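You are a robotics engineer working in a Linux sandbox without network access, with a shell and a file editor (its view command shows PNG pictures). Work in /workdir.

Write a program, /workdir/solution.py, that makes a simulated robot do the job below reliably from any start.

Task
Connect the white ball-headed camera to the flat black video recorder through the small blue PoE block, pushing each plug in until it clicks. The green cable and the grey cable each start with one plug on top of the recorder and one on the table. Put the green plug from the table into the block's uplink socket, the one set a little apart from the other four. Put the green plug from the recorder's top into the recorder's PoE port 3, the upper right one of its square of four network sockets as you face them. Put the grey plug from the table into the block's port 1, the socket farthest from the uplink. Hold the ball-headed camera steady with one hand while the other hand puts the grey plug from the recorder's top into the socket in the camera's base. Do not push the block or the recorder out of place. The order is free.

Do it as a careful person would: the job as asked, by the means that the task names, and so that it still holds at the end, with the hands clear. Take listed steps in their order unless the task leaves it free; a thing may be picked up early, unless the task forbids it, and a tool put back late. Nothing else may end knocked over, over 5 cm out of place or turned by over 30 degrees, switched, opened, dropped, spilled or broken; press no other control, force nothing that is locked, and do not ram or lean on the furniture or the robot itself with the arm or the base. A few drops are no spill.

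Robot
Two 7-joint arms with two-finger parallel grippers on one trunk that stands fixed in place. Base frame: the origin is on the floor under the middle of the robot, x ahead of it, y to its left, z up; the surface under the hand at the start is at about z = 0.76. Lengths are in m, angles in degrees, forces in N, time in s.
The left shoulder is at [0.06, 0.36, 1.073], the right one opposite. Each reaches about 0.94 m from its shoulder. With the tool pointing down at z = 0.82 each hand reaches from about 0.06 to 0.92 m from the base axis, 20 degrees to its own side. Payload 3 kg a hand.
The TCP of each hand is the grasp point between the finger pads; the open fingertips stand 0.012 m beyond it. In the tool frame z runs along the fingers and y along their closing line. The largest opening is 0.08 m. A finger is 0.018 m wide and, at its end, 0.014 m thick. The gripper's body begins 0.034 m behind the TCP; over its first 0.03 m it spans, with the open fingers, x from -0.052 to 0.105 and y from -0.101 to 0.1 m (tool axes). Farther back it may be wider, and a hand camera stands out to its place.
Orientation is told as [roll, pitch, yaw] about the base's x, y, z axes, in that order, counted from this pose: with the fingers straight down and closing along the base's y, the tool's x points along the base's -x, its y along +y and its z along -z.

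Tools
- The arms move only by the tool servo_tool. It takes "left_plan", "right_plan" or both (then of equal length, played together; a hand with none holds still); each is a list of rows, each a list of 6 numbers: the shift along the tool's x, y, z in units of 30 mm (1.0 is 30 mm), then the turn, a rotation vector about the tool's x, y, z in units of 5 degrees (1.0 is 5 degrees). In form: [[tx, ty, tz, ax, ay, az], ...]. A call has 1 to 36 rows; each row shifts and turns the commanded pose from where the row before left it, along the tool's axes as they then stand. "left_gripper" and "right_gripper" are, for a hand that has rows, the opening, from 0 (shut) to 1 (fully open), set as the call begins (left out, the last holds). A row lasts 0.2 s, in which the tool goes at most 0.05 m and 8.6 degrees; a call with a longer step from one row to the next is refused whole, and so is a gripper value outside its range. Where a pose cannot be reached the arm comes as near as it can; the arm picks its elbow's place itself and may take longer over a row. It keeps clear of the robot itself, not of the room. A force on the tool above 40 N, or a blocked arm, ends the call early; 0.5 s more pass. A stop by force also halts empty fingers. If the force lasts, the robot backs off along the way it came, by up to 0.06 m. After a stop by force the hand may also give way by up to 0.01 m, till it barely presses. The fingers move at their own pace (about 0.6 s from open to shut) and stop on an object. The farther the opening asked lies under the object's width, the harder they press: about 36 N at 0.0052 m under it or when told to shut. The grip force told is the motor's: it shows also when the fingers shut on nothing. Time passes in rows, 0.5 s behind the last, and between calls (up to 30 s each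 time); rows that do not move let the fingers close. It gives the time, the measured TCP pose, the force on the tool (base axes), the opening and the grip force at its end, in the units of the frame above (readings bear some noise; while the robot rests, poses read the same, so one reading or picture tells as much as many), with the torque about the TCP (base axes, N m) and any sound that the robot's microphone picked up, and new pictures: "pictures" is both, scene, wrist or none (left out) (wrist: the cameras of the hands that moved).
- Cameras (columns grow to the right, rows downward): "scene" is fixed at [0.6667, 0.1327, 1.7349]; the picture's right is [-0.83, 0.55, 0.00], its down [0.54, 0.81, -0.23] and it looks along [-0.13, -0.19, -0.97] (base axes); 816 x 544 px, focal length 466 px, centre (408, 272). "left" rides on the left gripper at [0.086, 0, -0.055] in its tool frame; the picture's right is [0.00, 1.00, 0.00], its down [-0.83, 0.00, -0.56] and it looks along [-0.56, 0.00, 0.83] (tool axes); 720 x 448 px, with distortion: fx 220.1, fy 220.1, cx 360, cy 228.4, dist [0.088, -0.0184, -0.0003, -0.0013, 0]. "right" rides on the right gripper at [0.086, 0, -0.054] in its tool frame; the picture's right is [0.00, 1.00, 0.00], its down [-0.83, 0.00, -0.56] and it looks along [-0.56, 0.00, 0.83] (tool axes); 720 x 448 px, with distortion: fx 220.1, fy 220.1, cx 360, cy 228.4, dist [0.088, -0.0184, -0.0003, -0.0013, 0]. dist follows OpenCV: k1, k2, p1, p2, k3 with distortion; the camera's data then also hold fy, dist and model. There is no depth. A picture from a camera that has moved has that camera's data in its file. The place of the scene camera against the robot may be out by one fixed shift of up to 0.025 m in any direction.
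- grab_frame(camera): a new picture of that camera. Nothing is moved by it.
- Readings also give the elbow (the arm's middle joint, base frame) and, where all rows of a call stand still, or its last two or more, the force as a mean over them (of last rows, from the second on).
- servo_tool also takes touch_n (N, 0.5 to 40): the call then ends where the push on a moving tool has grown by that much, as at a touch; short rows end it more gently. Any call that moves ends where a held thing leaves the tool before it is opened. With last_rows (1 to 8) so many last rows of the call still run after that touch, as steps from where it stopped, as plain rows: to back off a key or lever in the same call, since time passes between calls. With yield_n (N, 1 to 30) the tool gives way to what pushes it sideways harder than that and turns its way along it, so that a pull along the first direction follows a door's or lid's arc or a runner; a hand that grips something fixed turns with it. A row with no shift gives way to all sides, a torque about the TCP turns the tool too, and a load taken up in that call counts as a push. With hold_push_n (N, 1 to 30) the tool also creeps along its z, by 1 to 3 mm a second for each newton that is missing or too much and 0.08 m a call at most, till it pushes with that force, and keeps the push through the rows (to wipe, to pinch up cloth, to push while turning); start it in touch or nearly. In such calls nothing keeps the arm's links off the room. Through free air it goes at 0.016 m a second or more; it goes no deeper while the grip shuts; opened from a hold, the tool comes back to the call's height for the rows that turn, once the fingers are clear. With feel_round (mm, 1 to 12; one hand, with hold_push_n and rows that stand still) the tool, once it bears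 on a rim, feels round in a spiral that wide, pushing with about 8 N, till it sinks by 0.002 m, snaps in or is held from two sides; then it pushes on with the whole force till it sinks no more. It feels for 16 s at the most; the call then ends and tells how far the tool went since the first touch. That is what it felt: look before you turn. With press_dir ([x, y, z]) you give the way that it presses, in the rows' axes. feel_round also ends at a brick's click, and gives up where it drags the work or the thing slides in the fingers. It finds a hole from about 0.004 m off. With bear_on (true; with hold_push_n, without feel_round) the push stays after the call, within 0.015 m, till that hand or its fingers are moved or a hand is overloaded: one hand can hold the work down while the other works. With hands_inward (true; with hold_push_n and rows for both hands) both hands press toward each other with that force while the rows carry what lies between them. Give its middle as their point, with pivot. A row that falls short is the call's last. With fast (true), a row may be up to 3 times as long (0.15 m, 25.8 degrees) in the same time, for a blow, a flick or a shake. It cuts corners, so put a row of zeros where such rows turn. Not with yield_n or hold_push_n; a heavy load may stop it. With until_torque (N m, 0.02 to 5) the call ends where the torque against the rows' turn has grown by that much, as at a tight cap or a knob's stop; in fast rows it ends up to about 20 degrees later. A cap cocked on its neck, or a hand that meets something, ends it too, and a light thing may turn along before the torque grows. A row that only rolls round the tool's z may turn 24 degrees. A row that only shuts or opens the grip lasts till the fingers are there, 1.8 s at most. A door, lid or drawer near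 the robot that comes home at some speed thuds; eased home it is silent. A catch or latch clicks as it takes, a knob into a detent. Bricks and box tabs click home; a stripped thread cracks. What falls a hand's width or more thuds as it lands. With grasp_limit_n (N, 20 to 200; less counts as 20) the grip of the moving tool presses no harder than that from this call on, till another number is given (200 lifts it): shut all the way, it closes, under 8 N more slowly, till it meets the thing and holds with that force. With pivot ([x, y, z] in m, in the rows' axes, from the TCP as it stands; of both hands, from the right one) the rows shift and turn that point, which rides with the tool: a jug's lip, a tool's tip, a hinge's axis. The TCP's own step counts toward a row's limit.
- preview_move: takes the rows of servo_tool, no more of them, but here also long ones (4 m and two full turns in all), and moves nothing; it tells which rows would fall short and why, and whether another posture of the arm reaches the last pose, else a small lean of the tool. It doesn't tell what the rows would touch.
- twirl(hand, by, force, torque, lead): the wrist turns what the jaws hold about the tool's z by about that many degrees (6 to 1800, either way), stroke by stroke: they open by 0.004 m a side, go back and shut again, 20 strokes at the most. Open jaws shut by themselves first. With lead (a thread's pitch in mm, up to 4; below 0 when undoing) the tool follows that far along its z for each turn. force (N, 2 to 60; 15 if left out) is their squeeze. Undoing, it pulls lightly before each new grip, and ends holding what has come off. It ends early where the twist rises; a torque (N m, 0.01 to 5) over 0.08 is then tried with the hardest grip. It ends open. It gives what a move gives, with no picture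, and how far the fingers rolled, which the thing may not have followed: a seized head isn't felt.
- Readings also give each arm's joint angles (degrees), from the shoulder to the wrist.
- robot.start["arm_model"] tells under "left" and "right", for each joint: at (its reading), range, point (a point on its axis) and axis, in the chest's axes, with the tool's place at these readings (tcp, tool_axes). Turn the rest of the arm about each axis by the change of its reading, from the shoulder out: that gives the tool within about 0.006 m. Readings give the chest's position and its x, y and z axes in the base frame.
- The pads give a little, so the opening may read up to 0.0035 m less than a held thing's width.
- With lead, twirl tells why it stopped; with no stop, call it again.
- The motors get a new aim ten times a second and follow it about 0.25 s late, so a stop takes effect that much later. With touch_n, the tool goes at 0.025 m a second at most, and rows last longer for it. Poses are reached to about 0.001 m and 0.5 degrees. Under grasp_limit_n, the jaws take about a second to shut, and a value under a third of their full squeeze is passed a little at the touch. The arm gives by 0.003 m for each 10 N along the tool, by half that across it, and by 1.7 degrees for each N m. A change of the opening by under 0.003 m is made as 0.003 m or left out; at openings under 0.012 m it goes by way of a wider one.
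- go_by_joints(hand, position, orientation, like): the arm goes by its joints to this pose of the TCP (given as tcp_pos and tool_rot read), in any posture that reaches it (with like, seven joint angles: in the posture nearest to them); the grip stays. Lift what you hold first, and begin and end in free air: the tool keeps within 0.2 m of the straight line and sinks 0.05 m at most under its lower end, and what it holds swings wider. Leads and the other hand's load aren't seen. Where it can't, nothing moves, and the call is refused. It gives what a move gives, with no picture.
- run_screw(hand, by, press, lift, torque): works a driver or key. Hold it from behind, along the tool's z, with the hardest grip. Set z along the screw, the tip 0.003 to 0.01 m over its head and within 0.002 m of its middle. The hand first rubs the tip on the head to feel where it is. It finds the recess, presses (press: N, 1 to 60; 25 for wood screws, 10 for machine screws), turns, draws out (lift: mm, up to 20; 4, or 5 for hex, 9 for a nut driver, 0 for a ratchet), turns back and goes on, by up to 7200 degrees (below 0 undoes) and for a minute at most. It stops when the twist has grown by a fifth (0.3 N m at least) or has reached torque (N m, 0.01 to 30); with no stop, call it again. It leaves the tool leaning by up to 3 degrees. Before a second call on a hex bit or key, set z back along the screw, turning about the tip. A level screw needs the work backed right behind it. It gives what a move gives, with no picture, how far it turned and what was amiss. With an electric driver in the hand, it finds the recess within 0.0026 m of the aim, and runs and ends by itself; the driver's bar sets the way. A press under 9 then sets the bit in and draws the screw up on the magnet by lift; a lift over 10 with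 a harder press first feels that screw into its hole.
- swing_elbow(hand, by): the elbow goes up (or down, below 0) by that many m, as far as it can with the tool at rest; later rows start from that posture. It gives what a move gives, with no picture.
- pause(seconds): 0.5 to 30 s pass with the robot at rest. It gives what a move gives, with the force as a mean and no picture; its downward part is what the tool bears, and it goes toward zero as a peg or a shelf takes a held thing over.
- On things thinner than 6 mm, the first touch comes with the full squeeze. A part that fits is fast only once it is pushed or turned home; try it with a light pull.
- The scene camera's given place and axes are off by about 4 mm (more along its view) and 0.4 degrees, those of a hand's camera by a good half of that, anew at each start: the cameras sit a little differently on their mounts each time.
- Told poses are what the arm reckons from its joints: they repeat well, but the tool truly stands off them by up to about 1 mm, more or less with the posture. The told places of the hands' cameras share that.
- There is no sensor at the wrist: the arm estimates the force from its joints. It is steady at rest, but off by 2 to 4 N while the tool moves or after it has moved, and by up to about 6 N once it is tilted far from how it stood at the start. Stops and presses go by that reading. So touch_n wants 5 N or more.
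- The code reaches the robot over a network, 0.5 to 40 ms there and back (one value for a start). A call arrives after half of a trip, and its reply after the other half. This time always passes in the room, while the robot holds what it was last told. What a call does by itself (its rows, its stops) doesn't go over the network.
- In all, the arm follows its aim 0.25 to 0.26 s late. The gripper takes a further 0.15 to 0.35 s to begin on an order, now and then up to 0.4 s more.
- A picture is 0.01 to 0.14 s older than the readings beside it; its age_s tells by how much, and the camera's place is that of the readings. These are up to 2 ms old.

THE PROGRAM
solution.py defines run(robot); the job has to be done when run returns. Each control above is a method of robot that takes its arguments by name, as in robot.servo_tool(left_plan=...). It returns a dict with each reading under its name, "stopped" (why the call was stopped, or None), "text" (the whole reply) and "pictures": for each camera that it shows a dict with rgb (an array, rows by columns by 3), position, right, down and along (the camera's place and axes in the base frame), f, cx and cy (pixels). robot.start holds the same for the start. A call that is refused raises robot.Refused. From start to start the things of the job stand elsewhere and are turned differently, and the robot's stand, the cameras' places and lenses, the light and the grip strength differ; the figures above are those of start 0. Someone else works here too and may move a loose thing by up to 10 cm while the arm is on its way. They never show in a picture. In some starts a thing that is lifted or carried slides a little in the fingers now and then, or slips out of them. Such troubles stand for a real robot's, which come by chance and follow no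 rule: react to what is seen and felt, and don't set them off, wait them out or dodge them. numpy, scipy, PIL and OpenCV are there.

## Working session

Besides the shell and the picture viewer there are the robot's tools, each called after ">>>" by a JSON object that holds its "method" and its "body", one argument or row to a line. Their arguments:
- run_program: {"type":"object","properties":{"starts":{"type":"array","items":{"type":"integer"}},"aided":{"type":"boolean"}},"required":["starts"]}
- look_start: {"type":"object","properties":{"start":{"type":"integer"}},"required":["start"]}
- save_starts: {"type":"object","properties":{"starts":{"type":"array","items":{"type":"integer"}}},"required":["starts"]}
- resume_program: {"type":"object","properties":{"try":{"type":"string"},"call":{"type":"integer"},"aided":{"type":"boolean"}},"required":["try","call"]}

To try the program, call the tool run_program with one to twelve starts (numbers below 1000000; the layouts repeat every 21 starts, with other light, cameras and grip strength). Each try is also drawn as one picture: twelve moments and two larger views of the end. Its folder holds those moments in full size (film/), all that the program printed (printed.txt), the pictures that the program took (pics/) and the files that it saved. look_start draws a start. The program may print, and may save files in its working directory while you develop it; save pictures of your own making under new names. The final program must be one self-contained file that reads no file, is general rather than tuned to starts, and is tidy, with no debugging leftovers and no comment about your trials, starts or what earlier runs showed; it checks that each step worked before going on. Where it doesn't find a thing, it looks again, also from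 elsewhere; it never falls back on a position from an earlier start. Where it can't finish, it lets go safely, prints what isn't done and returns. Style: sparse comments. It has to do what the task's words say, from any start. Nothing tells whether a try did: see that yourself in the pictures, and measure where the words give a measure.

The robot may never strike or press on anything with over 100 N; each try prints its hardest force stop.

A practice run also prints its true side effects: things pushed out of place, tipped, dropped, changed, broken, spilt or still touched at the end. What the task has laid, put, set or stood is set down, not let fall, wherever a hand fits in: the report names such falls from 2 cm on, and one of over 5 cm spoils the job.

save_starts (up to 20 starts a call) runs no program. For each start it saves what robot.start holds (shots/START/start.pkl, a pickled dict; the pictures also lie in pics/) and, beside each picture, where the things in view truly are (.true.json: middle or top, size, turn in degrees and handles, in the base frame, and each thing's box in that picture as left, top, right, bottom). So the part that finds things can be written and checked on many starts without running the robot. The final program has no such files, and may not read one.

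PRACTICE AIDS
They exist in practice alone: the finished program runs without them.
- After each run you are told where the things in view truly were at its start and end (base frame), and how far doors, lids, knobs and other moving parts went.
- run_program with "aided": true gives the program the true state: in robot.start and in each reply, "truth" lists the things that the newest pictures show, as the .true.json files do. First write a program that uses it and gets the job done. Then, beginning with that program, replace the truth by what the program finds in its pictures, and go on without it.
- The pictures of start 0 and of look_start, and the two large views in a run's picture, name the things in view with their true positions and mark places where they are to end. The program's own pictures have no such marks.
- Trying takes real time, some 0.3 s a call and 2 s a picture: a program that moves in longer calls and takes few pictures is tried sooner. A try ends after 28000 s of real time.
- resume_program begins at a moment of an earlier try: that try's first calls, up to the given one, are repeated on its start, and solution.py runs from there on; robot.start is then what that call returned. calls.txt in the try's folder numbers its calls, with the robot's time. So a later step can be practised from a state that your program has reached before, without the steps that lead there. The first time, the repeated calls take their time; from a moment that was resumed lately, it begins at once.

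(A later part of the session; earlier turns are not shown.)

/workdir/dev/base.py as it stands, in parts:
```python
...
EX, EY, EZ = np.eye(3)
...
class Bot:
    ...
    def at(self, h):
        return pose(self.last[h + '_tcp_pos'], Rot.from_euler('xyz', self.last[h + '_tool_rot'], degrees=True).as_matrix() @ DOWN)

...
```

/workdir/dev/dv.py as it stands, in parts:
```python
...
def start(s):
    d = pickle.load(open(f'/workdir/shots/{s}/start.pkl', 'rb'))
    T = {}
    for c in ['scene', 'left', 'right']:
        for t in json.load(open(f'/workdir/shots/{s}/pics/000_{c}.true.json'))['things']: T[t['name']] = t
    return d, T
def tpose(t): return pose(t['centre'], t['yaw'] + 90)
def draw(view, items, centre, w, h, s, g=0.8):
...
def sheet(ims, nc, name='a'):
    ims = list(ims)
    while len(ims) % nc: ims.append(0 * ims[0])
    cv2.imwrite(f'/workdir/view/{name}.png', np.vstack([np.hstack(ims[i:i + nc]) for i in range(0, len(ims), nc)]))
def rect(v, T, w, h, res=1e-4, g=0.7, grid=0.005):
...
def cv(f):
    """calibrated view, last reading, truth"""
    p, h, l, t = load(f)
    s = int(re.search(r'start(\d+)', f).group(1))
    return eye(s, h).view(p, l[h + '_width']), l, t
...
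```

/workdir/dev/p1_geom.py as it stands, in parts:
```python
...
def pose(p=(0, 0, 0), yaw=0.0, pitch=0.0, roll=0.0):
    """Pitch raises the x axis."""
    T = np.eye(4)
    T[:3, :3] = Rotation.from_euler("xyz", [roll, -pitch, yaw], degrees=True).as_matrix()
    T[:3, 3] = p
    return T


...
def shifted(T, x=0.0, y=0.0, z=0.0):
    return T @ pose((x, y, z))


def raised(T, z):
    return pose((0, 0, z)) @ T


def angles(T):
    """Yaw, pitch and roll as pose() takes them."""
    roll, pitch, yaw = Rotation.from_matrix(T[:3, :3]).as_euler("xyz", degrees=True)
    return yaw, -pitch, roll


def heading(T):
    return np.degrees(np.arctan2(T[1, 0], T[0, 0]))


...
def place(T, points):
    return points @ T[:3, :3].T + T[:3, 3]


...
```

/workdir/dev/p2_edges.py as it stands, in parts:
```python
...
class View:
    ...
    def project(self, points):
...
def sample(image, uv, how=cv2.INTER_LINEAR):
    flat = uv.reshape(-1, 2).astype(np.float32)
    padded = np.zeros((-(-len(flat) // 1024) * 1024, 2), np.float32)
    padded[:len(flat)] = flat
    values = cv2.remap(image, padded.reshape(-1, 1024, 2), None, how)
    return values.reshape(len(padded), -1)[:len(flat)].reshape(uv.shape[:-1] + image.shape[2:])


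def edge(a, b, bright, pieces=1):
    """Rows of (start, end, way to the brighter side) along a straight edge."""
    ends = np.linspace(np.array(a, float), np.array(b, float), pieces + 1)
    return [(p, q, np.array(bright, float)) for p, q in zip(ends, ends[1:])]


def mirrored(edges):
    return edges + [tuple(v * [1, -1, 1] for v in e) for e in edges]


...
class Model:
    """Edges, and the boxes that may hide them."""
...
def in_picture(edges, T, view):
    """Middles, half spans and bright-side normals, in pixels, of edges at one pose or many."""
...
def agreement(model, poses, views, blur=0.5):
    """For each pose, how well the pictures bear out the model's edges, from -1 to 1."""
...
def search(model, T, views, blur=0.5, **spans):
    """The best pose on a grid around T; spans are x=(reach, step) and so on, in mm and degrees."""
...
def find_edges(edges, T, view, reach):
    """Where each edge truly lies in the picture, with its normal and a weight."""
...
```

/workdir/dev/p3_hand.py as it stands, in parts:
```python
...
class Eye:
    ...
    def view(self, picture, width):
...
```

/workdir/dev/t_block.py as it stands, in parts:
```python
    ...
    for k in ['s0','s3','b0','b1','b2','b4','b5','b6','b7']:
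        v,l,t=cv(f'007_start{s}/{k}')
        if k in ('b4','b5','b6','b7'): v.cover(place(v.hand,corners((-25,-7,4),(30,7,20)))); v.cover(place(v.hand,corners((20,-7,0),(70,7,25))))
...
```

```bash
cd /workdir && cat > /tmp/a.py <<'E'
exec(open('/workdir/dev/dv.py').read())
d,T=start(1)
for h in HANDS:
    print(h,[(j['at'],j['range'],j['axis']) for j in d['arm_model'][h]['joints']] if isinstance(d['arm_model'][h],dict) and 'joints' in d['arm_model'][h] else d['arm_model'][h])
ims=[]
for s in [0,1,4,8,9,17]:
    v,l,t=cv(f'007_start{s}/s5')
    P=tpose(t['turret camera']); P=shifted(P,0.007); P[2,3]=0.78
    print(s,place(inv(P),v.camera[:3,3]), t.get('turret camera head'))
    ims.append(rect(v,P@pose(yaw=-90),0.16,0.16,3e-4,1.3,0.01))
sheet(ims,3)
E
python3 /tmp/a.py; grep -n -i -A3 preview runs/005_start4/printed.txt | head; cat dev/e3.py; cut -c1-600 runs/005_start4/printed.txt | head -20
```

```text
left {'at': [9.29, -15.84, 7.87, 133.73, 2.44, 62.08, 15.71], 'range': [[-164.0, 164.0], [-99.0, 99.0], [-164.0, 164.0], [6.0, 174.0], [-164.0, 164.0], [-33.0, 179.0], [-209.0, 119.0]], 'point': [[0.06, 0.36, 0.0], [0.06, 0.36, 0.0], [-0.0251, 0.3739, 0.304], [0.0506, 0.3501, 0.3263], [0.4133, 0.2444, 0.2188], [0.4133, 0.2444, 0.2188], [0.4978, 0.2206, 0.1116]], 'axis': [[0.0, 0.0, -1.0], [0.1614, 0.9869, 0.0], [0.2694, -0.0441, -0.962], [0.2898, 0.9564, 0.0374], [-0.8499, 0.2392, 0.4696], [0.2708, 0.9626, -0.0002], [0.0016, -0.0002, 1.0]], 'slides': [False, False, False, False, False, False, False], 'tcp': [0.4977, 0.2206, 0.0116], 'tool_axes': [[-1.0, 0.0, 0.0016], [0.0, 1.0, 0.0002], [-0.0016, 0.0002, -1.0]]}
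right {'at': [6.96, -19.66, 8.18, 134.51, 3.04, 65.05, 13.34], 'range': [[-164.0, 164.0], [-99.0, 99.0], [-164.0, 164.0], [6.0, 174.0], [-164.0, 164.0], [-33.0, 179.0], [-209.0, 119.0]], 'point': [[0.06, -0.36, 0.0], [0.06, -0.36, 0.0], [-0.0455, -0.3729, 0.2976], [0.0294, -0.3519, 0.3251], [0.4008, -0.259, 0.2373], [0.4008, -0.259, 0.2373], [0.4863, -0.2386, 0.1302]], 'axis': [[0.0, 0.0, 1.0], [-0.1212, 0.9926, 0.0], [-0.3339, -0.0408, 0.9417], [-0.253, 0.9663, -0.0479], [0.8816, 0.2099, -0.4228], [-0.2315, 0.9728, 0.0003], [-0.0012, 0.0, -1.0]], 'slides': [False, False, False, False, False, False, False], 'tcp': [0.4862, -0.2386, 0.0302], 'tool_axes': [[-1.0, -0.0007, 0.0012], [-0.0007, 1.0, 0.0], [-0.0012, 0.0, -1.0]]}
0 [-0.02  0.    0.2 ] {'name': 'turret camera head', 'centre': [0.623, -0.021, 0.817], 'handles': [[0.626, -0.021, 0.824]], 'moves': 'turns', 'axis': [0.0, 0.0, 1.0], 'pivot': [0.626, -0.021, 0.812], 'now': -0.0, 'shut_open': [0.0, 60.0]}
1 [ 0.01 -0.    0.2 ] {'name': 'turret camera head', 'centre': [0.597, -0.021, 0.817], 'handles': [[0.594, -0.021, 0.824]], 'moves': 'turns', 'axis': [0.0, 0.0, 1.0], 'pivot': [0.594, -0.021, 0.812], 'now': -0.0, 'shut_open': [0.0, 60.0]}
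4 [-0.03 -0.01  0.2 ] {'name': 'turret camera head', 'centre': [0.717, 0.02, 0.817], 'handles': [[0.72, 0.02, 0.824]], 'moves': 'turns', 'axis': [0.0, 0.0, 1.0], 'pivot': [0.72, 0.02, 0.812], 'now': -0.0, 'shut_open': [0.0, 60.0]}
8 [-0.01 -0.02  0.2 ] {'name': 'turret camera head', 'centre': [0.627, -0.017, 0.817], 'handles': [[0.628, -0.019, 0.824]], 'moves': 'turns', 'axis': [0.0, 0.0, 1.0], 'pivot': [0.628, -0.019, 0.812], 'now': -0.0, 'shut_open': [0.0, 60.0]}
9 [-0.02 -0.    0.2 ] {'name': 'turret camera head', 'centre': [0.667, 0.02, 0.817], 'handles': [[0.67, 0.02, 0.824]], 'moves': 'turns', 'axis': [0.0, 0.0, 1.0], 'pivot': [0.67, 0.02, 0.812], 'now': -0.0, 'shut_open': [0.0, 60.0]}
17 [-0.03  0.    0.2 ] {'name': 'turret camera head', 'centre': [0.617, 0.02, 0.817], 'handles': [[0.62, 0.02, 0.824]], 'moves': 'turns', 'axis': [0.0, 0.0, 1.0], 'pivot': [0.62, 0.02, 0.812], 'now': -0.0, 'shut_open': [0.0, 60.0]}
def run(robot):
    b = Bot(robot)
    def raw(rows, **kw):
        b.last = r = robot.servo_tool(left_plan=rows, **kw)
        print('  ', r['t'], r['left_tcp_pos'], r['left_tool_rot'], r['left_force'], r['stopped'])
    b.go('left', tool([0.80, 0.25, 0.85]))
    print('tiny steps y 0.1mm')
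    for k in range(10): raw([[0, 0.1 / 30, 0, 0, 0, 0]])
    print('zero')
    for k in range(2): raw([[0] * 6] * 3)
    print('back and forth 5 mm')
    for k in range(8): raw([[(-1) ** k * 5 / 30, 0, 0, 0, 0, 0]])
    print('slow back and forth 5 mm')
    for k in range(6): raw([[(-1) ** k * 0.5 / 30, 0, 0, 0, 0, 0]] * 10)
    print('correct')
    for k in range(6): b.go('left', tool([0.81, 0.26, 0.85]))
    for lean in (22, 25, 28, 31):
        A = b.at('left')
        r = robot.preview_move(left_plan=rows_between(A, tool([0.9135, 0.209, 0.779], 0, lean)))
        print(lean, r['text'][:400], [k for k in r])
    b.go('left', tool([0.88, 0.209, 0.82], 0, 28))
    for k in range(8): raw(rows_between(tool([0, 0, 0], 0, 28), tool([0.004, 0, 0], 0, 28)))
    print(b.last['left_joint angles'])
    b.go('left', tool([0.6, 0.1, 1.0]), grip=0.16)
    b.go('right', tool([0.6, -0.2, 1.03], 90, 34), grip=1)
    b.snap('right', 'a1')
    b.go('right', tool([0.6, -0.09, 1.01], 90, 34), grip=1)
    b.snap('right', 'a2')
    b.go('left', tool([0.6, 0.1, 1.0], 90), grip=1)
    b.snap('right', 'a3')
    print(b.last['text'])
go left t 2.9 want [0.8  0.25 0.85] got [0.8001, 0.2494, 0.85] [0.0, 0.1, 0.0] F [-1.0, 0.6, 0.1] w 0.08 None
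tiny steps y 0.1mm
   3.6 [0.8001, 0.2495, 0.8502] [0.0, 0.1, 0.0] [-1.1, 0.7, -0.2] None
   4.3 [0.8001, 0.2495, 0.8502] [0.0, 0.1, 0.0] [-0.9, 0.5, -0.1] None
   5.1 [0.8001, 0.2495, 0.8501] [0.0, 0.1, 0.0] [-1.1, 0.7, -0.2] None
   5.8 [0.8005, 0.2504, 0.8501] [0.0, 0.1, 0.0] [-1.5, -1.0, -0.5] None
   6.5 [0.8005, 0.2502, 0.8501] [0.0, 0.1, 0.0] [-1.4, -1.0, -0.6] None
   7.2 [0.8005, 0.2502, 0.8502] [0.0, 0.1, 0.0] [-1.7, -1.0, -0.5] None
   7.9 [0.8005, 0.2502, 0.8501] [0.0, 0.1, 0.0] [-1.5, -1.0, -0.6] None
   8.6 [0.8005, 0.2502, 0.8501] [0.0, 0.1, 0.0] [-1.4, -0.9, -0.7] None
   9.3 [0.8005, 0.2502, 0.8501] [0.0, 0.1, 0.0] [-1.4, -1.0, -0.5] None
   10.1 [0.8005, 0.2502, 0.8501] [0.0, 0.1, 0.0] [-1.5, -0.9, -0.5] None
zero
   11.2 [0.8005, 0.2503, 0.8501] [0.0, 0.1, 0.0] [-1.4, -0.9, -0.6] None
   12.3 [0.8005, 0.2502, 0.8501] [0.0, 0.1, 0.0] [-1.5, -0.9, -0.4] None
back and forth 5 mm
   13.0 [0.7954, 0.2505, 0.8503] [0.0, 0.0, 0.0] [-0.4, -1.5, 0.4] None
   13.7 [0.8006, 0.2507, 0.8505] [0.0, 0.1, 0.0] [0.0, -0.2, 0.7] None
   14.4 [0.795, 0.2504, 0.8497] [0.0, 0.1, 0.0] [-0.1, 0.1, -0.2] None
   15.1 [0.8003, 0.2503, 0.8503] [0.0, 0.1, 0.0] [-3.5, 0.7, -0.7] None
```

View /workdir/view/a.png

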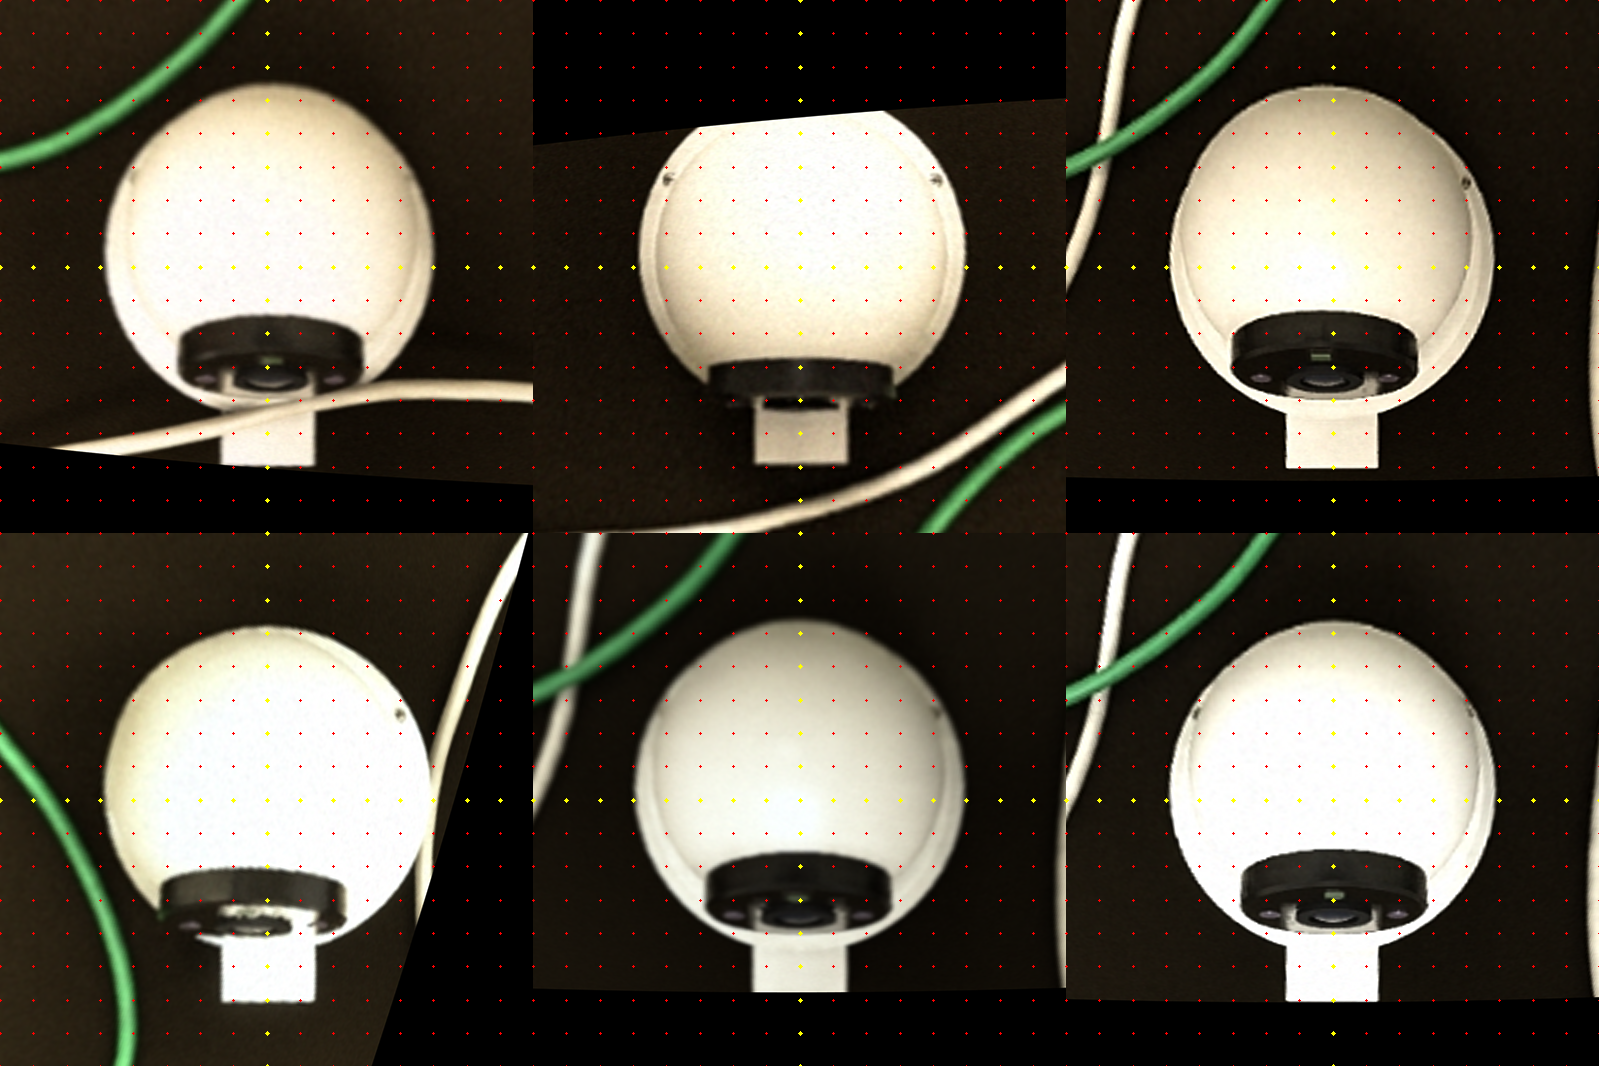

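```bash
cd /workdir
cat > dev/t_tur.py <<'E'
exec(open('/workdir/dev/dv.py').read())
def ring(centre, radius, axis, lift=0.0, n=28):
    axis = axis / np.linalg.norm(axis)
    u = np.cross(axis, EY + 0.01 * EX); u /= np.linalg.norm(u)
    a = np.linspace(0, 2 * np.pi, n + 1)[:, None]
    out = np.cos(a) * u + np.sin(a) * np.cross(axis, u)
    p = np.array(centre) + radius * 1.004 * out
    return [(p[i], p[i + 1], lift * axis - (out[i] + out[i + 1]) / 2) for i in range(n)]
def make(p, eye):
    R, zt, rb, zb, xm, wh, zh = [p[k] for k in 'R zt rb zb xm wh zh'.split()]
    e = ring((0, 0, zt), R, EZ, -1) + ring((0, 0, p['z0']), R, EZ, 1)
    e += mirrored(edge((-xm, wh, zh), (-46, wh, zh), -EY - EZ) + edge((-xm, wh, 0), (-46, wh, 0), EZ - EY) + edge((-xm, wh, 1), (-xm, wh, zh - 1), EX - EY, 2)
        + edge((-xm, 0, zh), (-xm, wh - 1, zh), EX - EZ) + edge((-xm, 0, 0), (-xm, wh - 1, 0), EX + EZ))
    way = eye / MM - [0, 0, zb]; k = rb ** 2 / (way @ way)
    e += ring([0, 0, zb] + way * k, rb * np.sqrt(1 - k), way, 0, 20)
    return np.array(e)
def keep(e, p, eye):
    R, zt, rb, zb, xm, wh, zh = [p[k] for k in 'R zt rb zb xm wh zh'.split()]
    probe = e[:, :2].mean(1) - 1.2 * e[:, 2]
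    way = eye / MM - probe; way /= np.linalg.norm(way, axis=1, keepdims=True)
    x, y, z = np.moveaxis(probe[:, None] + np.arange(-110, 110, 1.5)[:, None] * way[:, None], -1, 0)
    hit = (np.hypot(x, y) < R) & (z < zt) | (x > -xm) & (x < 0) & (abs(y) < wh) & (z < zh) | (x ** 2 + y ** 2 + (z - zb) ** 2 < rb ** 2) | ((x + 18) ** 2 + y ** 2 + (z - zb - 6) ** 2 < 27 ** 2)
    return ~(hit & (z > 0)).any(1)
class TM(Model):
    def __init__(s, p): s.p = p; s.edges = np.zeros((30, 3, 3))
    def seen(s, T, v):
        eye = place(inv(T), v.camera[:3, 3]); e = make(s.p, eye); return e[keep(e, s.p, eye)] * MM
par = dict(R=45.5, zt=24, rb=35, zb=52, xm=62.5, wh=14, zh=24, z0=0)
sets = []
for s in [0, 1, 4, 8, 9, 17]:
    d, T = start(s); t = T['turret camera']; P = shifted(tpose(t), 0.010); P[2, 3] = 0.76
    vs = [eye(s, h).view(d['pictures'][h], 0.08) for h in HANDS] + [cv(f'007_start{s}/{k}')[0] for k in ['s0', 's1', 's5']]
    sets.append([P, vs])
from scipy.optimize import least_squares
Ts = [s[0] for s in sets]
for it in range(5):
    m = TM(par); obs = []
    for i, (P, vs) in enumerate(sets):
        Ts[i], sh = fit(m, P, vs, (3, 3, 1, .01, .01, 3), Ts[i]); D = inv(P) @ Ts[i]
        if it == 4: print(D[:3, 3] / MM, np.array(angles(D)), sh)
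        for v in vs:
            ey = place(inv(Ts[i]), v.camera[:3, 3]); e = make(par, ey); k = keep(e, par, ey)
            obs.append((i, v, ey, k) + find_edges(e[k] * MM, Ts[i], v, 2.5)[:3])
    def f(x):
        p = dict(zip(par, x))
        return np.concatenate([((in_picture(make(p, ey)[k] * MM, Ts[i], v)[0] - tg) * n).sum(1) * np.sqrt(w) for i, v, ey, k, tg, n, w in obs])
    r = least_squares(f, list(par.values()), loss='cauchy', f_scale=0.6); par = dict(zip(par, np.round(r.x, 2).tolist())); print(par, np.median(abs(r.fun)))
ims = []
for i in [0, 1, 3, 5]:
    for v in sets[i][1][2:]: ims.append(draw(v, [(TM(par), Ts[i], (0, 0, 255))], v.project(Ts[i][:3, 3] + [0, 0, .03]), 170, 140, 2.4, 1.2))
sheet(ims, 3)
E
python3 dev/t_tur.py
```

```text
{'R': 46.92, 'zt': 22.85, 'rb': 35.73, 'zb': 50.97, 'xm': 63.0, 'wh': 14.06, 'zh': 22.08, 'z0': -0.5} 0.4040449143622423
{'R': 47.76, 'zt': 22.13, 'rb': 35.63, 'zb': 51.52, 'xm': 63.22, 'wh': 13.96, 'zh': 21.93, 'z0': -2.48} 0.4164293361467197
{'R': 48.31, 'zt': 21.7, 'rb': 36.19, 'zb': 50.75, 'xm': 63.11, 'wh': 13.98, 'zh': 21.56, 'z0': -2.06} 0.28452844483893464
{'R': 48.43, 'zt': 21.57, 'rb': 36.41, 'zb': 50.46, 'xm': 62.81, 'wh': 14.07, 'zh': 21.34, 'z0': -1.95} 0.24200035508277426
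[ 0.84 -0.41  1.1 ] [-0.12  0.   -0.  ] 0.8705882352941177
[ 1.89 -0.28  2.04] [-0.07  0.   -0.  ] 0.8251748251748252
[-0.26  0.37  0.96] [ 0.12  0.   -0.  ] 0.9430379746835443
[-0.92 -0.76  1.3 ] [-0.06 -0.   -0.  ] 0.8579545454545454
[-0.79 -1.46  0.66] [ 0.38 -0.    0.  ] 0.6826347305389222
[-0.36 -0.5   1.6 ] [-0.4  0.   0. ] 0.8713450292397661
{'R': 48.49, 'zt': 21.49, 'rb': 36.6, 'zb': 50.2, 'xm': 62.75, 'wh': 14.1, 'zh': 21.35, 'z0': -1.88} 0.2353415528182882
```

View /workdir/view/a.png

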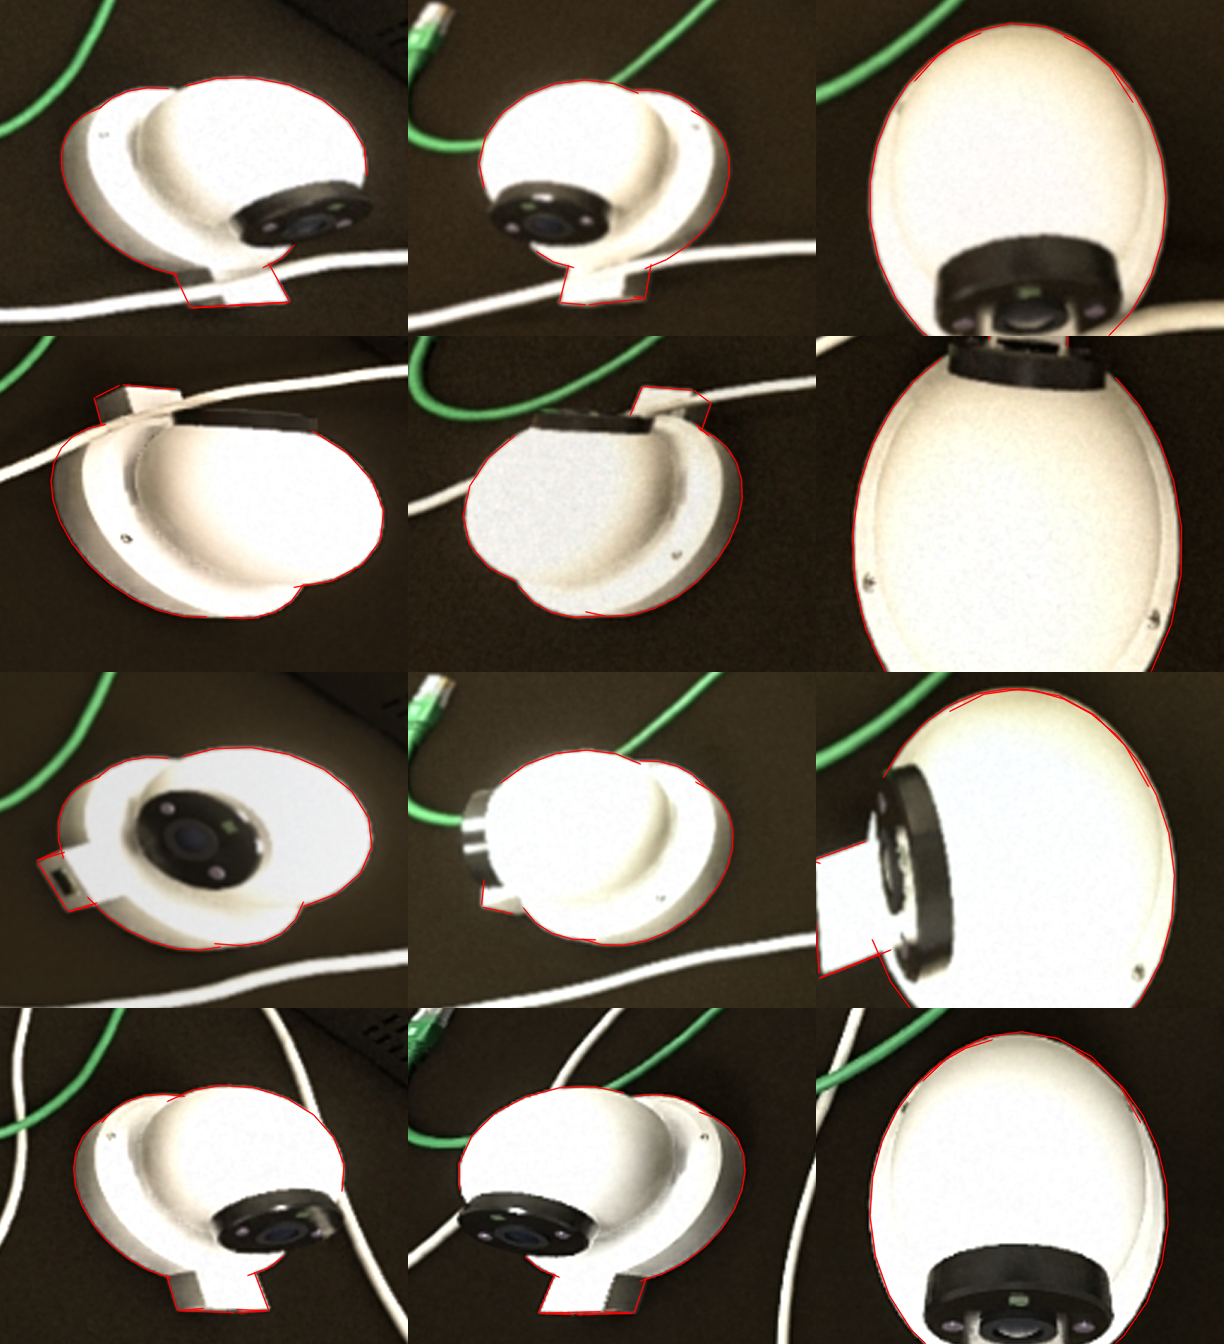

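```bash
cd /workdir && cat > dev/p4_models.py <<'E'
# ---------------------------------------------------------------- the things

TABLE = 0.76
RECORDER_HEIGHT = 0.047
PLUG_HEIGHT = 0.005


def outline(x0, x1, y0, y1, z, pieces):
    return (edge((x0, y0 + 3, z), (x0, y1 - 3, z), EX + EZ, pieces) + edge((x1, y0 + 3, z), (x1, y1 - 3, z), -EX, pieces)
            + edge((x0 + 3, y0, z), (x1 - 3, y0, z), EY, pieces) + edge((x0 + 3, y1, z), (x1 - 3, y1, z), -EY, pieces))


def ring(centre, radius, axis, lift=0.0, pieces=28):
    axis = axis / np.linalg.norm(axis)
    u = np.cross(axis, EY + 0.01 * EX)
    u /= np.linalg.norm(u)
    turn = np.linspace(0, 2 * np.pi, pieces + 1)[:, None]
    out = np.cos(turn) * u + np.sin(turn) * np.cross(axis, u)
    points = np.array(centre) + radius * out
    return [(points[i], points[i + 1], lift * axis - (out[i] + out[i + 1]) / 2) for i in range(pieces)]


def hole(half, top, bottom):
    return (mirrored(edge((0, half, bottom + 0.8), (0, half, 1.5), EY))
            + edge((0, -2.5, top), (0, 2.5, top), EZ) + edge((0, -5, bottom), (0, 5, bottom), -EZ, 2))


def rim(half, top, bottom):
    return (mirrored(edge((0, half, -5), (0, half, 5), -EY, 2))
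            + edge((0, -6.5, top), (0, 6.5, top), -EZ, 2) + edge((0, -6.5, bottom), (0, 6.5, bottom), EZ, 2))


def set_at(edges, where, up=1):
    flip = np.array([1, 1, up])
    return [(a * flip + where, b * flip + where, bright * flip) for a, b, bright in edges]


class TurretModel(Model):
    """The camera's outline, which changes with the place that it is seen from, and its socket."""
    BASE, BASE_TOP, BALL, BALL_HEIGHT, MOUTH, HOUSING = 48.5, 22.8, 36.5, 51.5, -62.8, 14.1

    def __init__(self):
        x, y, z = self.MOUTH, self.HOUSING, self.BASE_TOP
        socket = set_at(hole(6.2, 4.7, -4.8), (x, 0, 11.2)) + edge((x, 1 - y, z), (x, y - 1, z), EZ, 4)
        super().__init__(socket, [((x + 0.3, -y, 0), (0, y, z + 40))])
        self.creases = ring((0, 0, z), self.BASE, EZ, -1) + ring((0, 0, 0), self.BASE, EZ, 1) + mirrored(
            edge((x, y, z), (-47, y, z), -EY - EZ, 2) + edge((x, y, 0), (-47, y, 0), EZ - EY, 2)
            + edge((x, y, 1), (x, y, z - 1), EX - EY, 3)
            + edge((x, 0, z), (x, y - 1, z), EX - EZ, 2) + edge((x, 0, 0), (x, y - 1, 0), EX + EZ, 2))

    def holds(self, x, y, z):
        base = (np.hypot(x, y) < self.BASE) | (x > self.MOUTH) & (x < 0) & (abs(y) < self.HOUSING)
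        ball = x ** 2 + y ** 2 + (z - self.BALL_HEIGHT) ** 2 < self.BALL ** 2
        lens = (x + 18) ** 2 + y ** 2 + (z - self.BALL_HEIGHT - 6) ** 2 < 27 ** 2
        return base & (z > 0) & (z < self.BASE_TOP) | ball | lens

    def seen(self, T, view):
        eye = place(inv(T), view.camera[:3, 3]) / MM
        way = eye - self.BALL_HEIGHT * EZ
        near = self.BALL ** 2 / (way @ way)
        ball = ring(self.BALL_HEIGHT * EZ + near * way, self.BALL * np.sqrt(1 - near), way, 0, 20)
        edges = np.array(self.creases + ball)
        beside = edges[:, :2].mean(1) - 1.2 * edges[:, 2]
        rays = (eye - beside) / np.linalg.norm(eye - beside, axis=1, keepdims=True)
        points = beside[:, None] + np.arange(-110, 110, 1.5)[:, None] * rays[:, None]
        clear = ~self.holds(*np.moveaxis(points, -1, 0)).any(1)
        return np.concatenate([edges[clear] * MM, super().seen(T, view)])


PLUG_OUTLINE = (edge((6, 5.8, 2.7), (21, 5.8, 2.7), -EY, 3) + edge((-9, 6.75, 3.5), (1, 6.75, 3.5), -EY, 2)
                + edge((-12, 5.5, 1), (-22, 3.9, 0), -EY, 2)
                + edge((22.5, 3.7, 2.7), (22.5, 5.4, 2.7), -EX - EZ) + edge((22.5, 0, 4.3), (22.5, 2.6, 4.3), -EX - EZ))
PLUG = Model(mirrored(PLUG_OUTLINE + edge((-24, 2.75, 0), (-30, 2.75, 0), -EY)))

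BLOCK_SOCKET = rim(8.15, 6.85, -6.85) + hole(6.2, 4.7, -4.8)
BLOCK_TOP = outline(-39, 39, -62.5, 62.5, 30, 8)
BLOCK_FACE = sum((set_at(BLOCK_SOCKET, (-40, y, 14.4)) for y in (-43, -13, 7, 27, 47)), [])

RECORDER_TOP = outline(-142.5, 142.5, -187.5, 187.5, 47, 20)
RECORDER_FACE = sum((set_at(hole(6.2, 4.7, -4.8), (-143, y, z), up) for y in (129, 146) for z, up in ((31.2, 1), (17.4, -1))), [])


E
cat > dev/p5_find.py <<'E'
# ---------------------------------------------------------------- finding

def scan(edges, views, z, yaws, step, count):
    """The places on the table where the pictures, laid out on the plane at z, best match a flat outline."""
    xs, ys = np.arange(0.3, 1.12, step), np.arange(-0.65, 0.65, step)
    grid = np.stack(np.meshgrid(xs, ys, [z], indexing="ij"), -1)[:, :, 0]
    field, weight = 0, 0
    for view in views:
        uv = view.project(grid)
        flat = cv2.GaussianBlur(np.sqrt(sample(view.grey, uv) + 10), (0, 0), 0.8)
        g = np.dstack([cv2.Sobel(flat, -1, 0, 1), cv2.Sobel(flat, -1, 1, 0)]) / 8
        g /= cv2.dilate(np.linalg.norm(g, axis=2), np.ones((5, 5)))[..., None] + 0.1
        free = cv2.erode(sample(view.free, uv), np.ones((5, 5)))
        free *= np.linalg.norm(grid - view.camera[:3, 3], axis=2).astype(np.float32) ** -2
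        field, weight = field + g * free[..., None], weight + free
    field = field / (weight[..., None] + 1)
    edges = np.array(edges)[:, :, :2]
    points = np.concatenate([edges[:, 0] * (1 - t) + edges[:, 1] * t for t in (0.17, 0.5, 0.83)]) * MM / step
    normals = np.tile(edges[:, 2] / np.linalg.norm(edges[:, 2], axis=1, keepdims=True), (3, 1))
    half = int(np.linalg.norm(points, axis=1).max()) + 2
    scores = []
    for yaw in yaws:
        R = pose(yaw=yaw)[:2, :2]
        kernel = np.zeros((2 * half + 1, 2 * half + 1, 2), np.float32)
        np.add.at(kernel, tuple(np.round(points @ R.T).astype(int).T + half), normals @ R.T / len(points))
        scores.append(sum(cv2.filter2D(field[..., k], -1, kernel[..., k], borderType=cv2.BORDER_CONSTANT) for k in (0, 1)))
    best, turn = np.max(scores, 0), np.argmax(scores, 0)
    peaks = np.argwhere(best >= cv2.dilate(best, np.ones((half, half))))
    peaks = peaks[np.argsort(-best[tuple(peaks.T)])[:count]]
    return [pose((xs[i], ys[j], z), yaws[turn[i, j]]) for i, j in peaks]


E
cat > dev/t_find.py <<'E'
exec(open('/workdir/dev/dv.py').read())
def views(s, kind):
    d, T = start(s)
    if kind == 'start': return [eye(s, h).view(d['pictures'][h], 0.08) for h in HANDS], T
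    return [cv(f'007_start{s}/{k}')[0] for k in ['s0', 's1']], T
def rank(c, p, tol):
    for i, T in enumerate(c):
        if np.linalg.norm(T[:2, 3] - p[:2]) < tol: return f'{i}:{np.linalg.norm(T[:2, 3] - p[:2]) / MM:.0f}mm,{heading(T):.0f}'
    return '-'
if __name__ == '__main__':
  for s, kind in [(s, 'survey') for s in (0, 1, 4, 8, 9, 17)] + [(s, 'start') for s in range(0, 21, 2)]:
    vs, T = views(s, kind); t0 = time.time()
    g = np.array(T['second green network plug']['centre'])
    b = scan(BLOCK_TOP, vs, 0.79, np.arange(-90, 90, 4), 0.003, 5)
    r = scan(RECORDER_TOP, vs, 0.807, np.arange(-90, 90, 2), 0.005, 3)
    t = scan(ring((0, 0, 0), 48.5, EZ), vs, 0.775, [0], 0.003, 6)
    p = scan(PLUG.edges / MM, vs, 0.768, np.arange(0, 360, 10), 0.0016, 20)
    q = scan(PLUG.edges / MM, vs, 0.815, np.arange(0, 360, 10), 0.0016, 20)
    print(s, kind, 'block', rank(b, g + [0.1555, 0.072, 0], .02), 'rec', rank(r, g + [0.09, -0.452, 0], .03), 'tur', rank(t, shifted(tpose(T['turret camera']), .01)[:3, 3], .03),
          [rank(c, np.array(T[n + ' network plug']['centre']), .015) for c, n in [(p, 'second green'), (p, 'second grey'), (q, 'first green'), (q, 'first grey')]], round(time.time() - t0, 1))
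E
python3 dev/t_find.py
```

```text
0 survey block 0:2mm,2 rec 0:3mm,34 tur 1:4mm,0 ['1:3mm,0', '0:2mm,0', '2:1mm,30', '0:1mm,0'] 4.7
1 survey block 0:5mm,-2 rec 0:5mm,34 tur 0:6mm,0 ['0:1mm,0', '1:2mm,0', '0:2mm,30', '1:2mm,0'] 4.6
4 survey block 0:4mm,2 rec 0:2mm,34 tur 2:4mm,0 ['0:2mm,0', '1:1mm,0', '4:2mm,30', '1:1mm,0'] 4.5
8 survey block 0:2mm,2 rec 0:5mm,36 tur 1:4mm,0 ['0:1mm,0', '1:1mm,0', '2:2mm,30', '0:1mm,0'] 4.6
9 survey block 0:8mm,2 rec 0:10mm,36 tur 1:2mm,0 ['2:1mm,0', '4:1mm,0', '1:2mm,30', '2:3mm,0'] 4.5
17 survey block 0:3mm,-2 rec 0:6mm,36 tur 0:5mm,0 ['1:1mm,0', '0:1mm,0', '1:0mm,30', '0:1mm,0'] 4.1
0 start block 0:2mm,2 rec 0:6mm,34 tur 1:4mm,0 ['1:3mm,0', '0:2mm,0', '1:1mm,30', '0:1mm,0'] 4.0
2 start block 0:6mm,2 rec 0:17mm,36 tur 1:4mm,0 ['1:2mm,0', '0:2mm,0', '3:1mm,30', '0:1mm,0'] 4.1
4 start block 0:4mm,2 rec 0:5mm,34 tur 3:4mm,0 ['0:2mm,0', '1:1mm,0', '3:2mm,30', '0:1mm,0'] 4.4
6 start block 0:3mm,-2 rec 0:6mm,36 tur 0:3mm,0 ['0:2mm,0', '1:2mm,0', '2:0mm,30', '3:2mm,0'] 4.3
8 start block 0:2mm,-2 rec 0:5mm,36 tur 0:8mm,0 ['1:1mm,0', '0:2mm,0', '2:2mm,30', '0:2mm,0'] 4.2
10 start block 0:3mm,-2 rec 0:6mm,34 tur 1:5mm,0 ['0:1mm,0', '2:1mm,0', '3:1mm,30', '0:0mm,0'] 4.5
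12 start block 0:7mm,-2 rec 0:5mm,34 tur 5:7mm,0 ['0:0mm,0', '1:1mm,0', '7:3mm,30', '1:3mm,0'] 4.4
14 start block 0:3mm,-2 rec 0:6mm,34 tur 1:4mm,0 ['0:1mm,0', '1:2mm,0', '2:0mm,30', '0:1mm,0'] 4.4
16 start block 0:3mm,-2 rec 0:6mm,36 tur 2:2mm,0 ['1:1mm,0', '0:1mm,0', '2:2mm,30', '0:2mm,0'] 4.5
18 start block 0:3mm,2 rec 0:17mm,34 tur 1:6mm,0 ['1:1mm,0', '0:1mm,0', '2:2mm,30', '1:1mm,0'] 4.5
20 start block 0:3mm,2 rec 0:3mm,36 tur 1:4mm,0 ['1:1mm,0', '0:1mm,0', '1:0mm,30', '0:1mm,0'] 4.6
```

```bash
cd /workdir && cat >> dev/p5_find.py <<'E'
class Device:
    """A thing with sockets. Its pose has the origin on the table under its middle."""

    def __init__(self, name, model, top, height, yaws, turns, step, sockets):
        self.name, self.model, self.top, self.height = name, model, top, height
        self.yaws, self.turns, self.step, self.sockets = yaws, turns, step, sockets
        self.pose = None

    def socket(self, name):
        return self.pose @ pose(np.array(self.sockets[name]) * MM)

    def find(self, views):
        span = (2.4 * self.step / MM, 0.6 * self.step / MM)
        guesses = []
        for T in scan(self.top, views, TABLE + self.height, self.yaws, self.step, 6):
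            for turn in self.turns:
                guess = raised(T, -self.height) @ pose(yaw=turn)
                guesses.append(search(self.model, guess, views, 1.0, x=span, y=span))
        best = (None, 0.0)
        for guess, _ in sorted(guesses, key=lambda g: -g[1])[:3]:
            guess, _ = search(self.model, guess, views, 0.8, x=(3, 1), y=(3, 1), yaw=(5, 1))
            T, share = fit(self.model, guess, views, (4, 4, 1.5, 0, 0, 3))
            score = agreement(self.model, T[None], views)[0]
            print('   cand', self.name, T[:3, 3] * 1000, round(heading(T), 1), round(share, 2), round(score, 2))  #DEV
            best = max(best, (T, score), key=lambda b: b[1])
        return best


def colour(T, views):
    """Green, grey or neither, from the plug's boot."""
    spots = place(T, np.array([(x, y, 4) for x in (-9, -6, -3) for y in (-4, 4)] + [(-14, 0, 3), (-18, 0, 3)]) * MM)
    seen = [sample(view.rgb, view.project(spots))[sample(view.free, view.project(spots)) > 0.99] for view in views]
    seen = np.concatenate(seen)
    if len(seen) < 4:
        return None
    r, g, b = np.median(seen, 0) + 1
    print('      rgb', int(r), int(g), int(b))  #DEV
    if g > 1.15 * max(r, b):
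        return "green"
    return "grey" if min(r, g, b) > 0.68 * max(r, g, b) else None


def fit_plug(guess, views, reach=4.0, turn=10.0):
    guess, _ = search(PLUG, guess, views, 0.8, x=(reach, 1), y=(reach, 1), yaw=(turn, 2.5))
    T, _ = fit(PLUG, guess, views, (2, 2, 1, 0, 0, 4))
    return T, agreement(PLUG, T[None], views)[0]


E
cat >> dev/p4_models.py <<'E'
TURRET = TurretModel()
BLOCK = Model(BLOCK_TOP + BLOCK_FACE, [((-38, -62, 0), (38, 62, 29))])
RECORDER = Model(RECORDER_TOP + RECORDER_FACE, [((-142, -187, 0), (142, 187, 46))])


E
cat > dev/t_find2.py <<'E'
__name__='x'; exec(open('/workdir/dev/t_find.py').read())
D=[Device('block',BLOCK,BLOCK_TOP,0.03,np.arange(-90,90,4),(0,180),0.003,{}),Device('rec',RECORDER,RECORDER_TOP,0.047,np.arange(-90,90,2),(0,180),0.005,{}),
   Device('tur',TURRET,ring((0,0,0),48.5,EZ),0.015,[0],range(0,360,12),0.003,{})]
for s, kind in [(s, 'survey') for s in (0, 1, 4, 8, 9)] + [(s, 'start') for s in (12,18)]:
    vs, T = views(s, kind); t0 = time.time()
    g = np.array(T['second green network plug']['centre'])
    print(s,kind,(g + [0.1545, 0.072, 0])*1000,(g + [0.09, -0.452, 0])*1000,shifted(tpose(T['turret camera']), .01)[:3, 3]*1000)
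    for d in D: d.find(vs); 
    print(time.time()-t0)
E
python3 dev/t_find2.py
```

```text
0 survey [874.5 202.  765. ] [ 810. -322.  765.] [625.96 -21.13 776.  ]
   cand block [873.25 201.24 757.71] -179.9 0.5 0.45
   cand block [669.   502.83 757.46] 180.0 0.41 0.36
   cand block [876.23 201.47 757.62] 0.0 0.54 0.43
   cand rec [ 808.19 -323.23  759.45] 35.0 0.59 0.49
   cand rec [653.81 611.32 761.39] -179.8 0.5 0.44
   cand rec [654.1  609.17 764.13] 0.2 0.5 0.39
   cand tur [626.87 -21.27 759.5 ] 5.2 0.78 0.69
   cand tur [627.03 -21.4  759.65] -6.0 0.58 0.65
   cand tur [626.87 -21.26 759.51] 5.2 0.78 0.69
2.4785146713256836
1 survey [874.5 202.  765. ] [ 810. -322.  765.] [594.04 -21.13 776.  ]
   cand block [869.94 200.58 761.12] 0.0 0.86 0.52
   cand block [868.99 200.66 761.31] 179.6 0.76 0.42
   cand block [ 620.16 -106.64  760.25] -170.5 0.38 0.38
   cand rec [ 806.32 -321.53  759.53] 34.8 0.59 0.47
   cand rec [654.9  609.12 762.63] 179.7 0.5 0.4
   cand rec [654.9  609.08 762.68] -0.3 0.5 0.4
   cand tur [592.15 -20.81 760.98] 174.5 0.9 0.8
   cand tur [592.15 -20.8  760.99] 174.5 0.9 0.8
   cand tur [592.17 -20.81 760.99] -171.3 0.77 0.69
2.698554754257202
4 survey [974.5 252.  765. ] [ 910. -272.  765.] [720.  20. 776.]
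   cand block [972.13 252.77 760.08] 179.7 0.8 0.49
   cand block [973.23 252.4  760.13] 0.7 0.81 0.45
   cand block [766.67 543.34 764.  ] -179.8 0.43 0.34
   cand rec [ 908.28 -271.82  759.68] 34.9 0.93 0.58
   cand rec [ 894.78 -281.2   759.68] -145.2 0.72 0.48
   cand rec [795.88 616.26 754.37] -90.1 0.42 0.34
   cand tur [719.72  20.39 760.2 ] 0.5 0.89 0.81
   cand tur [719.71  20.39 760.22] 0.5 0.89 0.81
   cand tur [719.26  20.14 760.21] -157.5 0.65 0.53
2.701289653778076
8 survey [874.5 202.  765. ] [ 810. -322.  765.] [627.92 -19.56 776.  ]
   cand block [872.3  202.53 759.88] 0.1 0.73 0.49
   cand block [871.4  202.65 759.9 ] -179.9 0.63 0.42
   cand block [1057.21  163.86  759.75] 179.7 0.39 0.31
   cand rec [ 807.76 -322.05  758.87] 35.0 0.8 0.55
   cand rec [ 807.56 -322.22  758.86] -144.9 0.71 0.42
   cand rec [608.4  613.21 759.84] -0.1 0.52 0.37
   cand tur [626.91 -18.93 760.39] -72.9 0.98 0.84
   cand tur [626.94 -19.04 760.37] -93.8 0.79 0.69
   cand tur [626.94 -18.96 760.38] -54.4 0.76 0.67
2.7662158012390137
9 survey [924.5 252.  765. ] [ 860. -272.  765.] [670.  20. 776.]
   cand block [573.17 545.03 759.98] 179.6 0.35 0.33
   cand block [1095.7   210.44  760.56] -178.0 0.29 0.29
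   cand block [691.7  562.52 755.34] -90.7 0.37 0.3
   cand rec [ 855.61 -274.82  758.58] 36.0 0.53 0.36
   cand rec [745.83 607.45 760.31] -90.3 0.42 0.36
   cand rec [ 849.12 -280.61  757.54] -145.0 0.53 0.41
   cand tur [669.17  17.77 758.73] 0.2 0.69 0.72
   cand tur [669.38  17.62 758.89] -22.6 0.51 0.58
   cand tur [669.14  17.84 758.81] 1.5 0.58 0.71
2.7671289443969727
12 start [974.5 252.  765. ] [ 910. -272.  765.] [720.  20. 776.]
   cand block [717.63  39.64 757.94] 138.2 0.38 0.41
   cand block [960.9  251.26 762.56] 179.5 0.64 0.35
   cand block [737.37 546.22 760.27] 178.9 0.32 0.29
   cand rec [ 908.96 -272.06  757.31] 34.9 0.77 0.49
   cand rec [ 891.43 -284.16  757.35] -145.2 0.6 0.43
   cand rec [1073.07 -366.94  758.48] -119.9 0.3 0.2
   cand tur [717.69  20.02 761.18] -0.2 0.84 0.79
   cand tur [717.13  20.09 761.13] -179.8 0.79 0.76
   cand tur [716.25  20.37 761.07] 171.8 0.75 0.71
2.7607059478759766
18 start [874.5 252.  765. ] [ 810. -272.  765.] [620.  20. 776.]
   cand block [870.82 252.32 760.94] 180.0 0.75 0.41
   cand block [1052.19  212.6   760.96] -179.4 0.39 0.31
   cand block [872.21 252.14 761.13] 0.0 0.79 0.41
   cand rec [ 793.67 -281.92  759.72] -145.4 0.57 0.42
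   cand rec [ 793.93 -281.86  759.64] 34.7 0.51 0.37
   cand rec [696.5  300.86 761.03] -88.2 0.28 0.2
   cand tur [619.84  20.32 760.7 ] 0.1 0.93 0.8
   cand tur [619.61  20.43 760.83] 20.2 0.71 0.58
   cand tur [ 602.24 -440.84  760.19] 139.0 0.24 0.52
2.615995168685913
```

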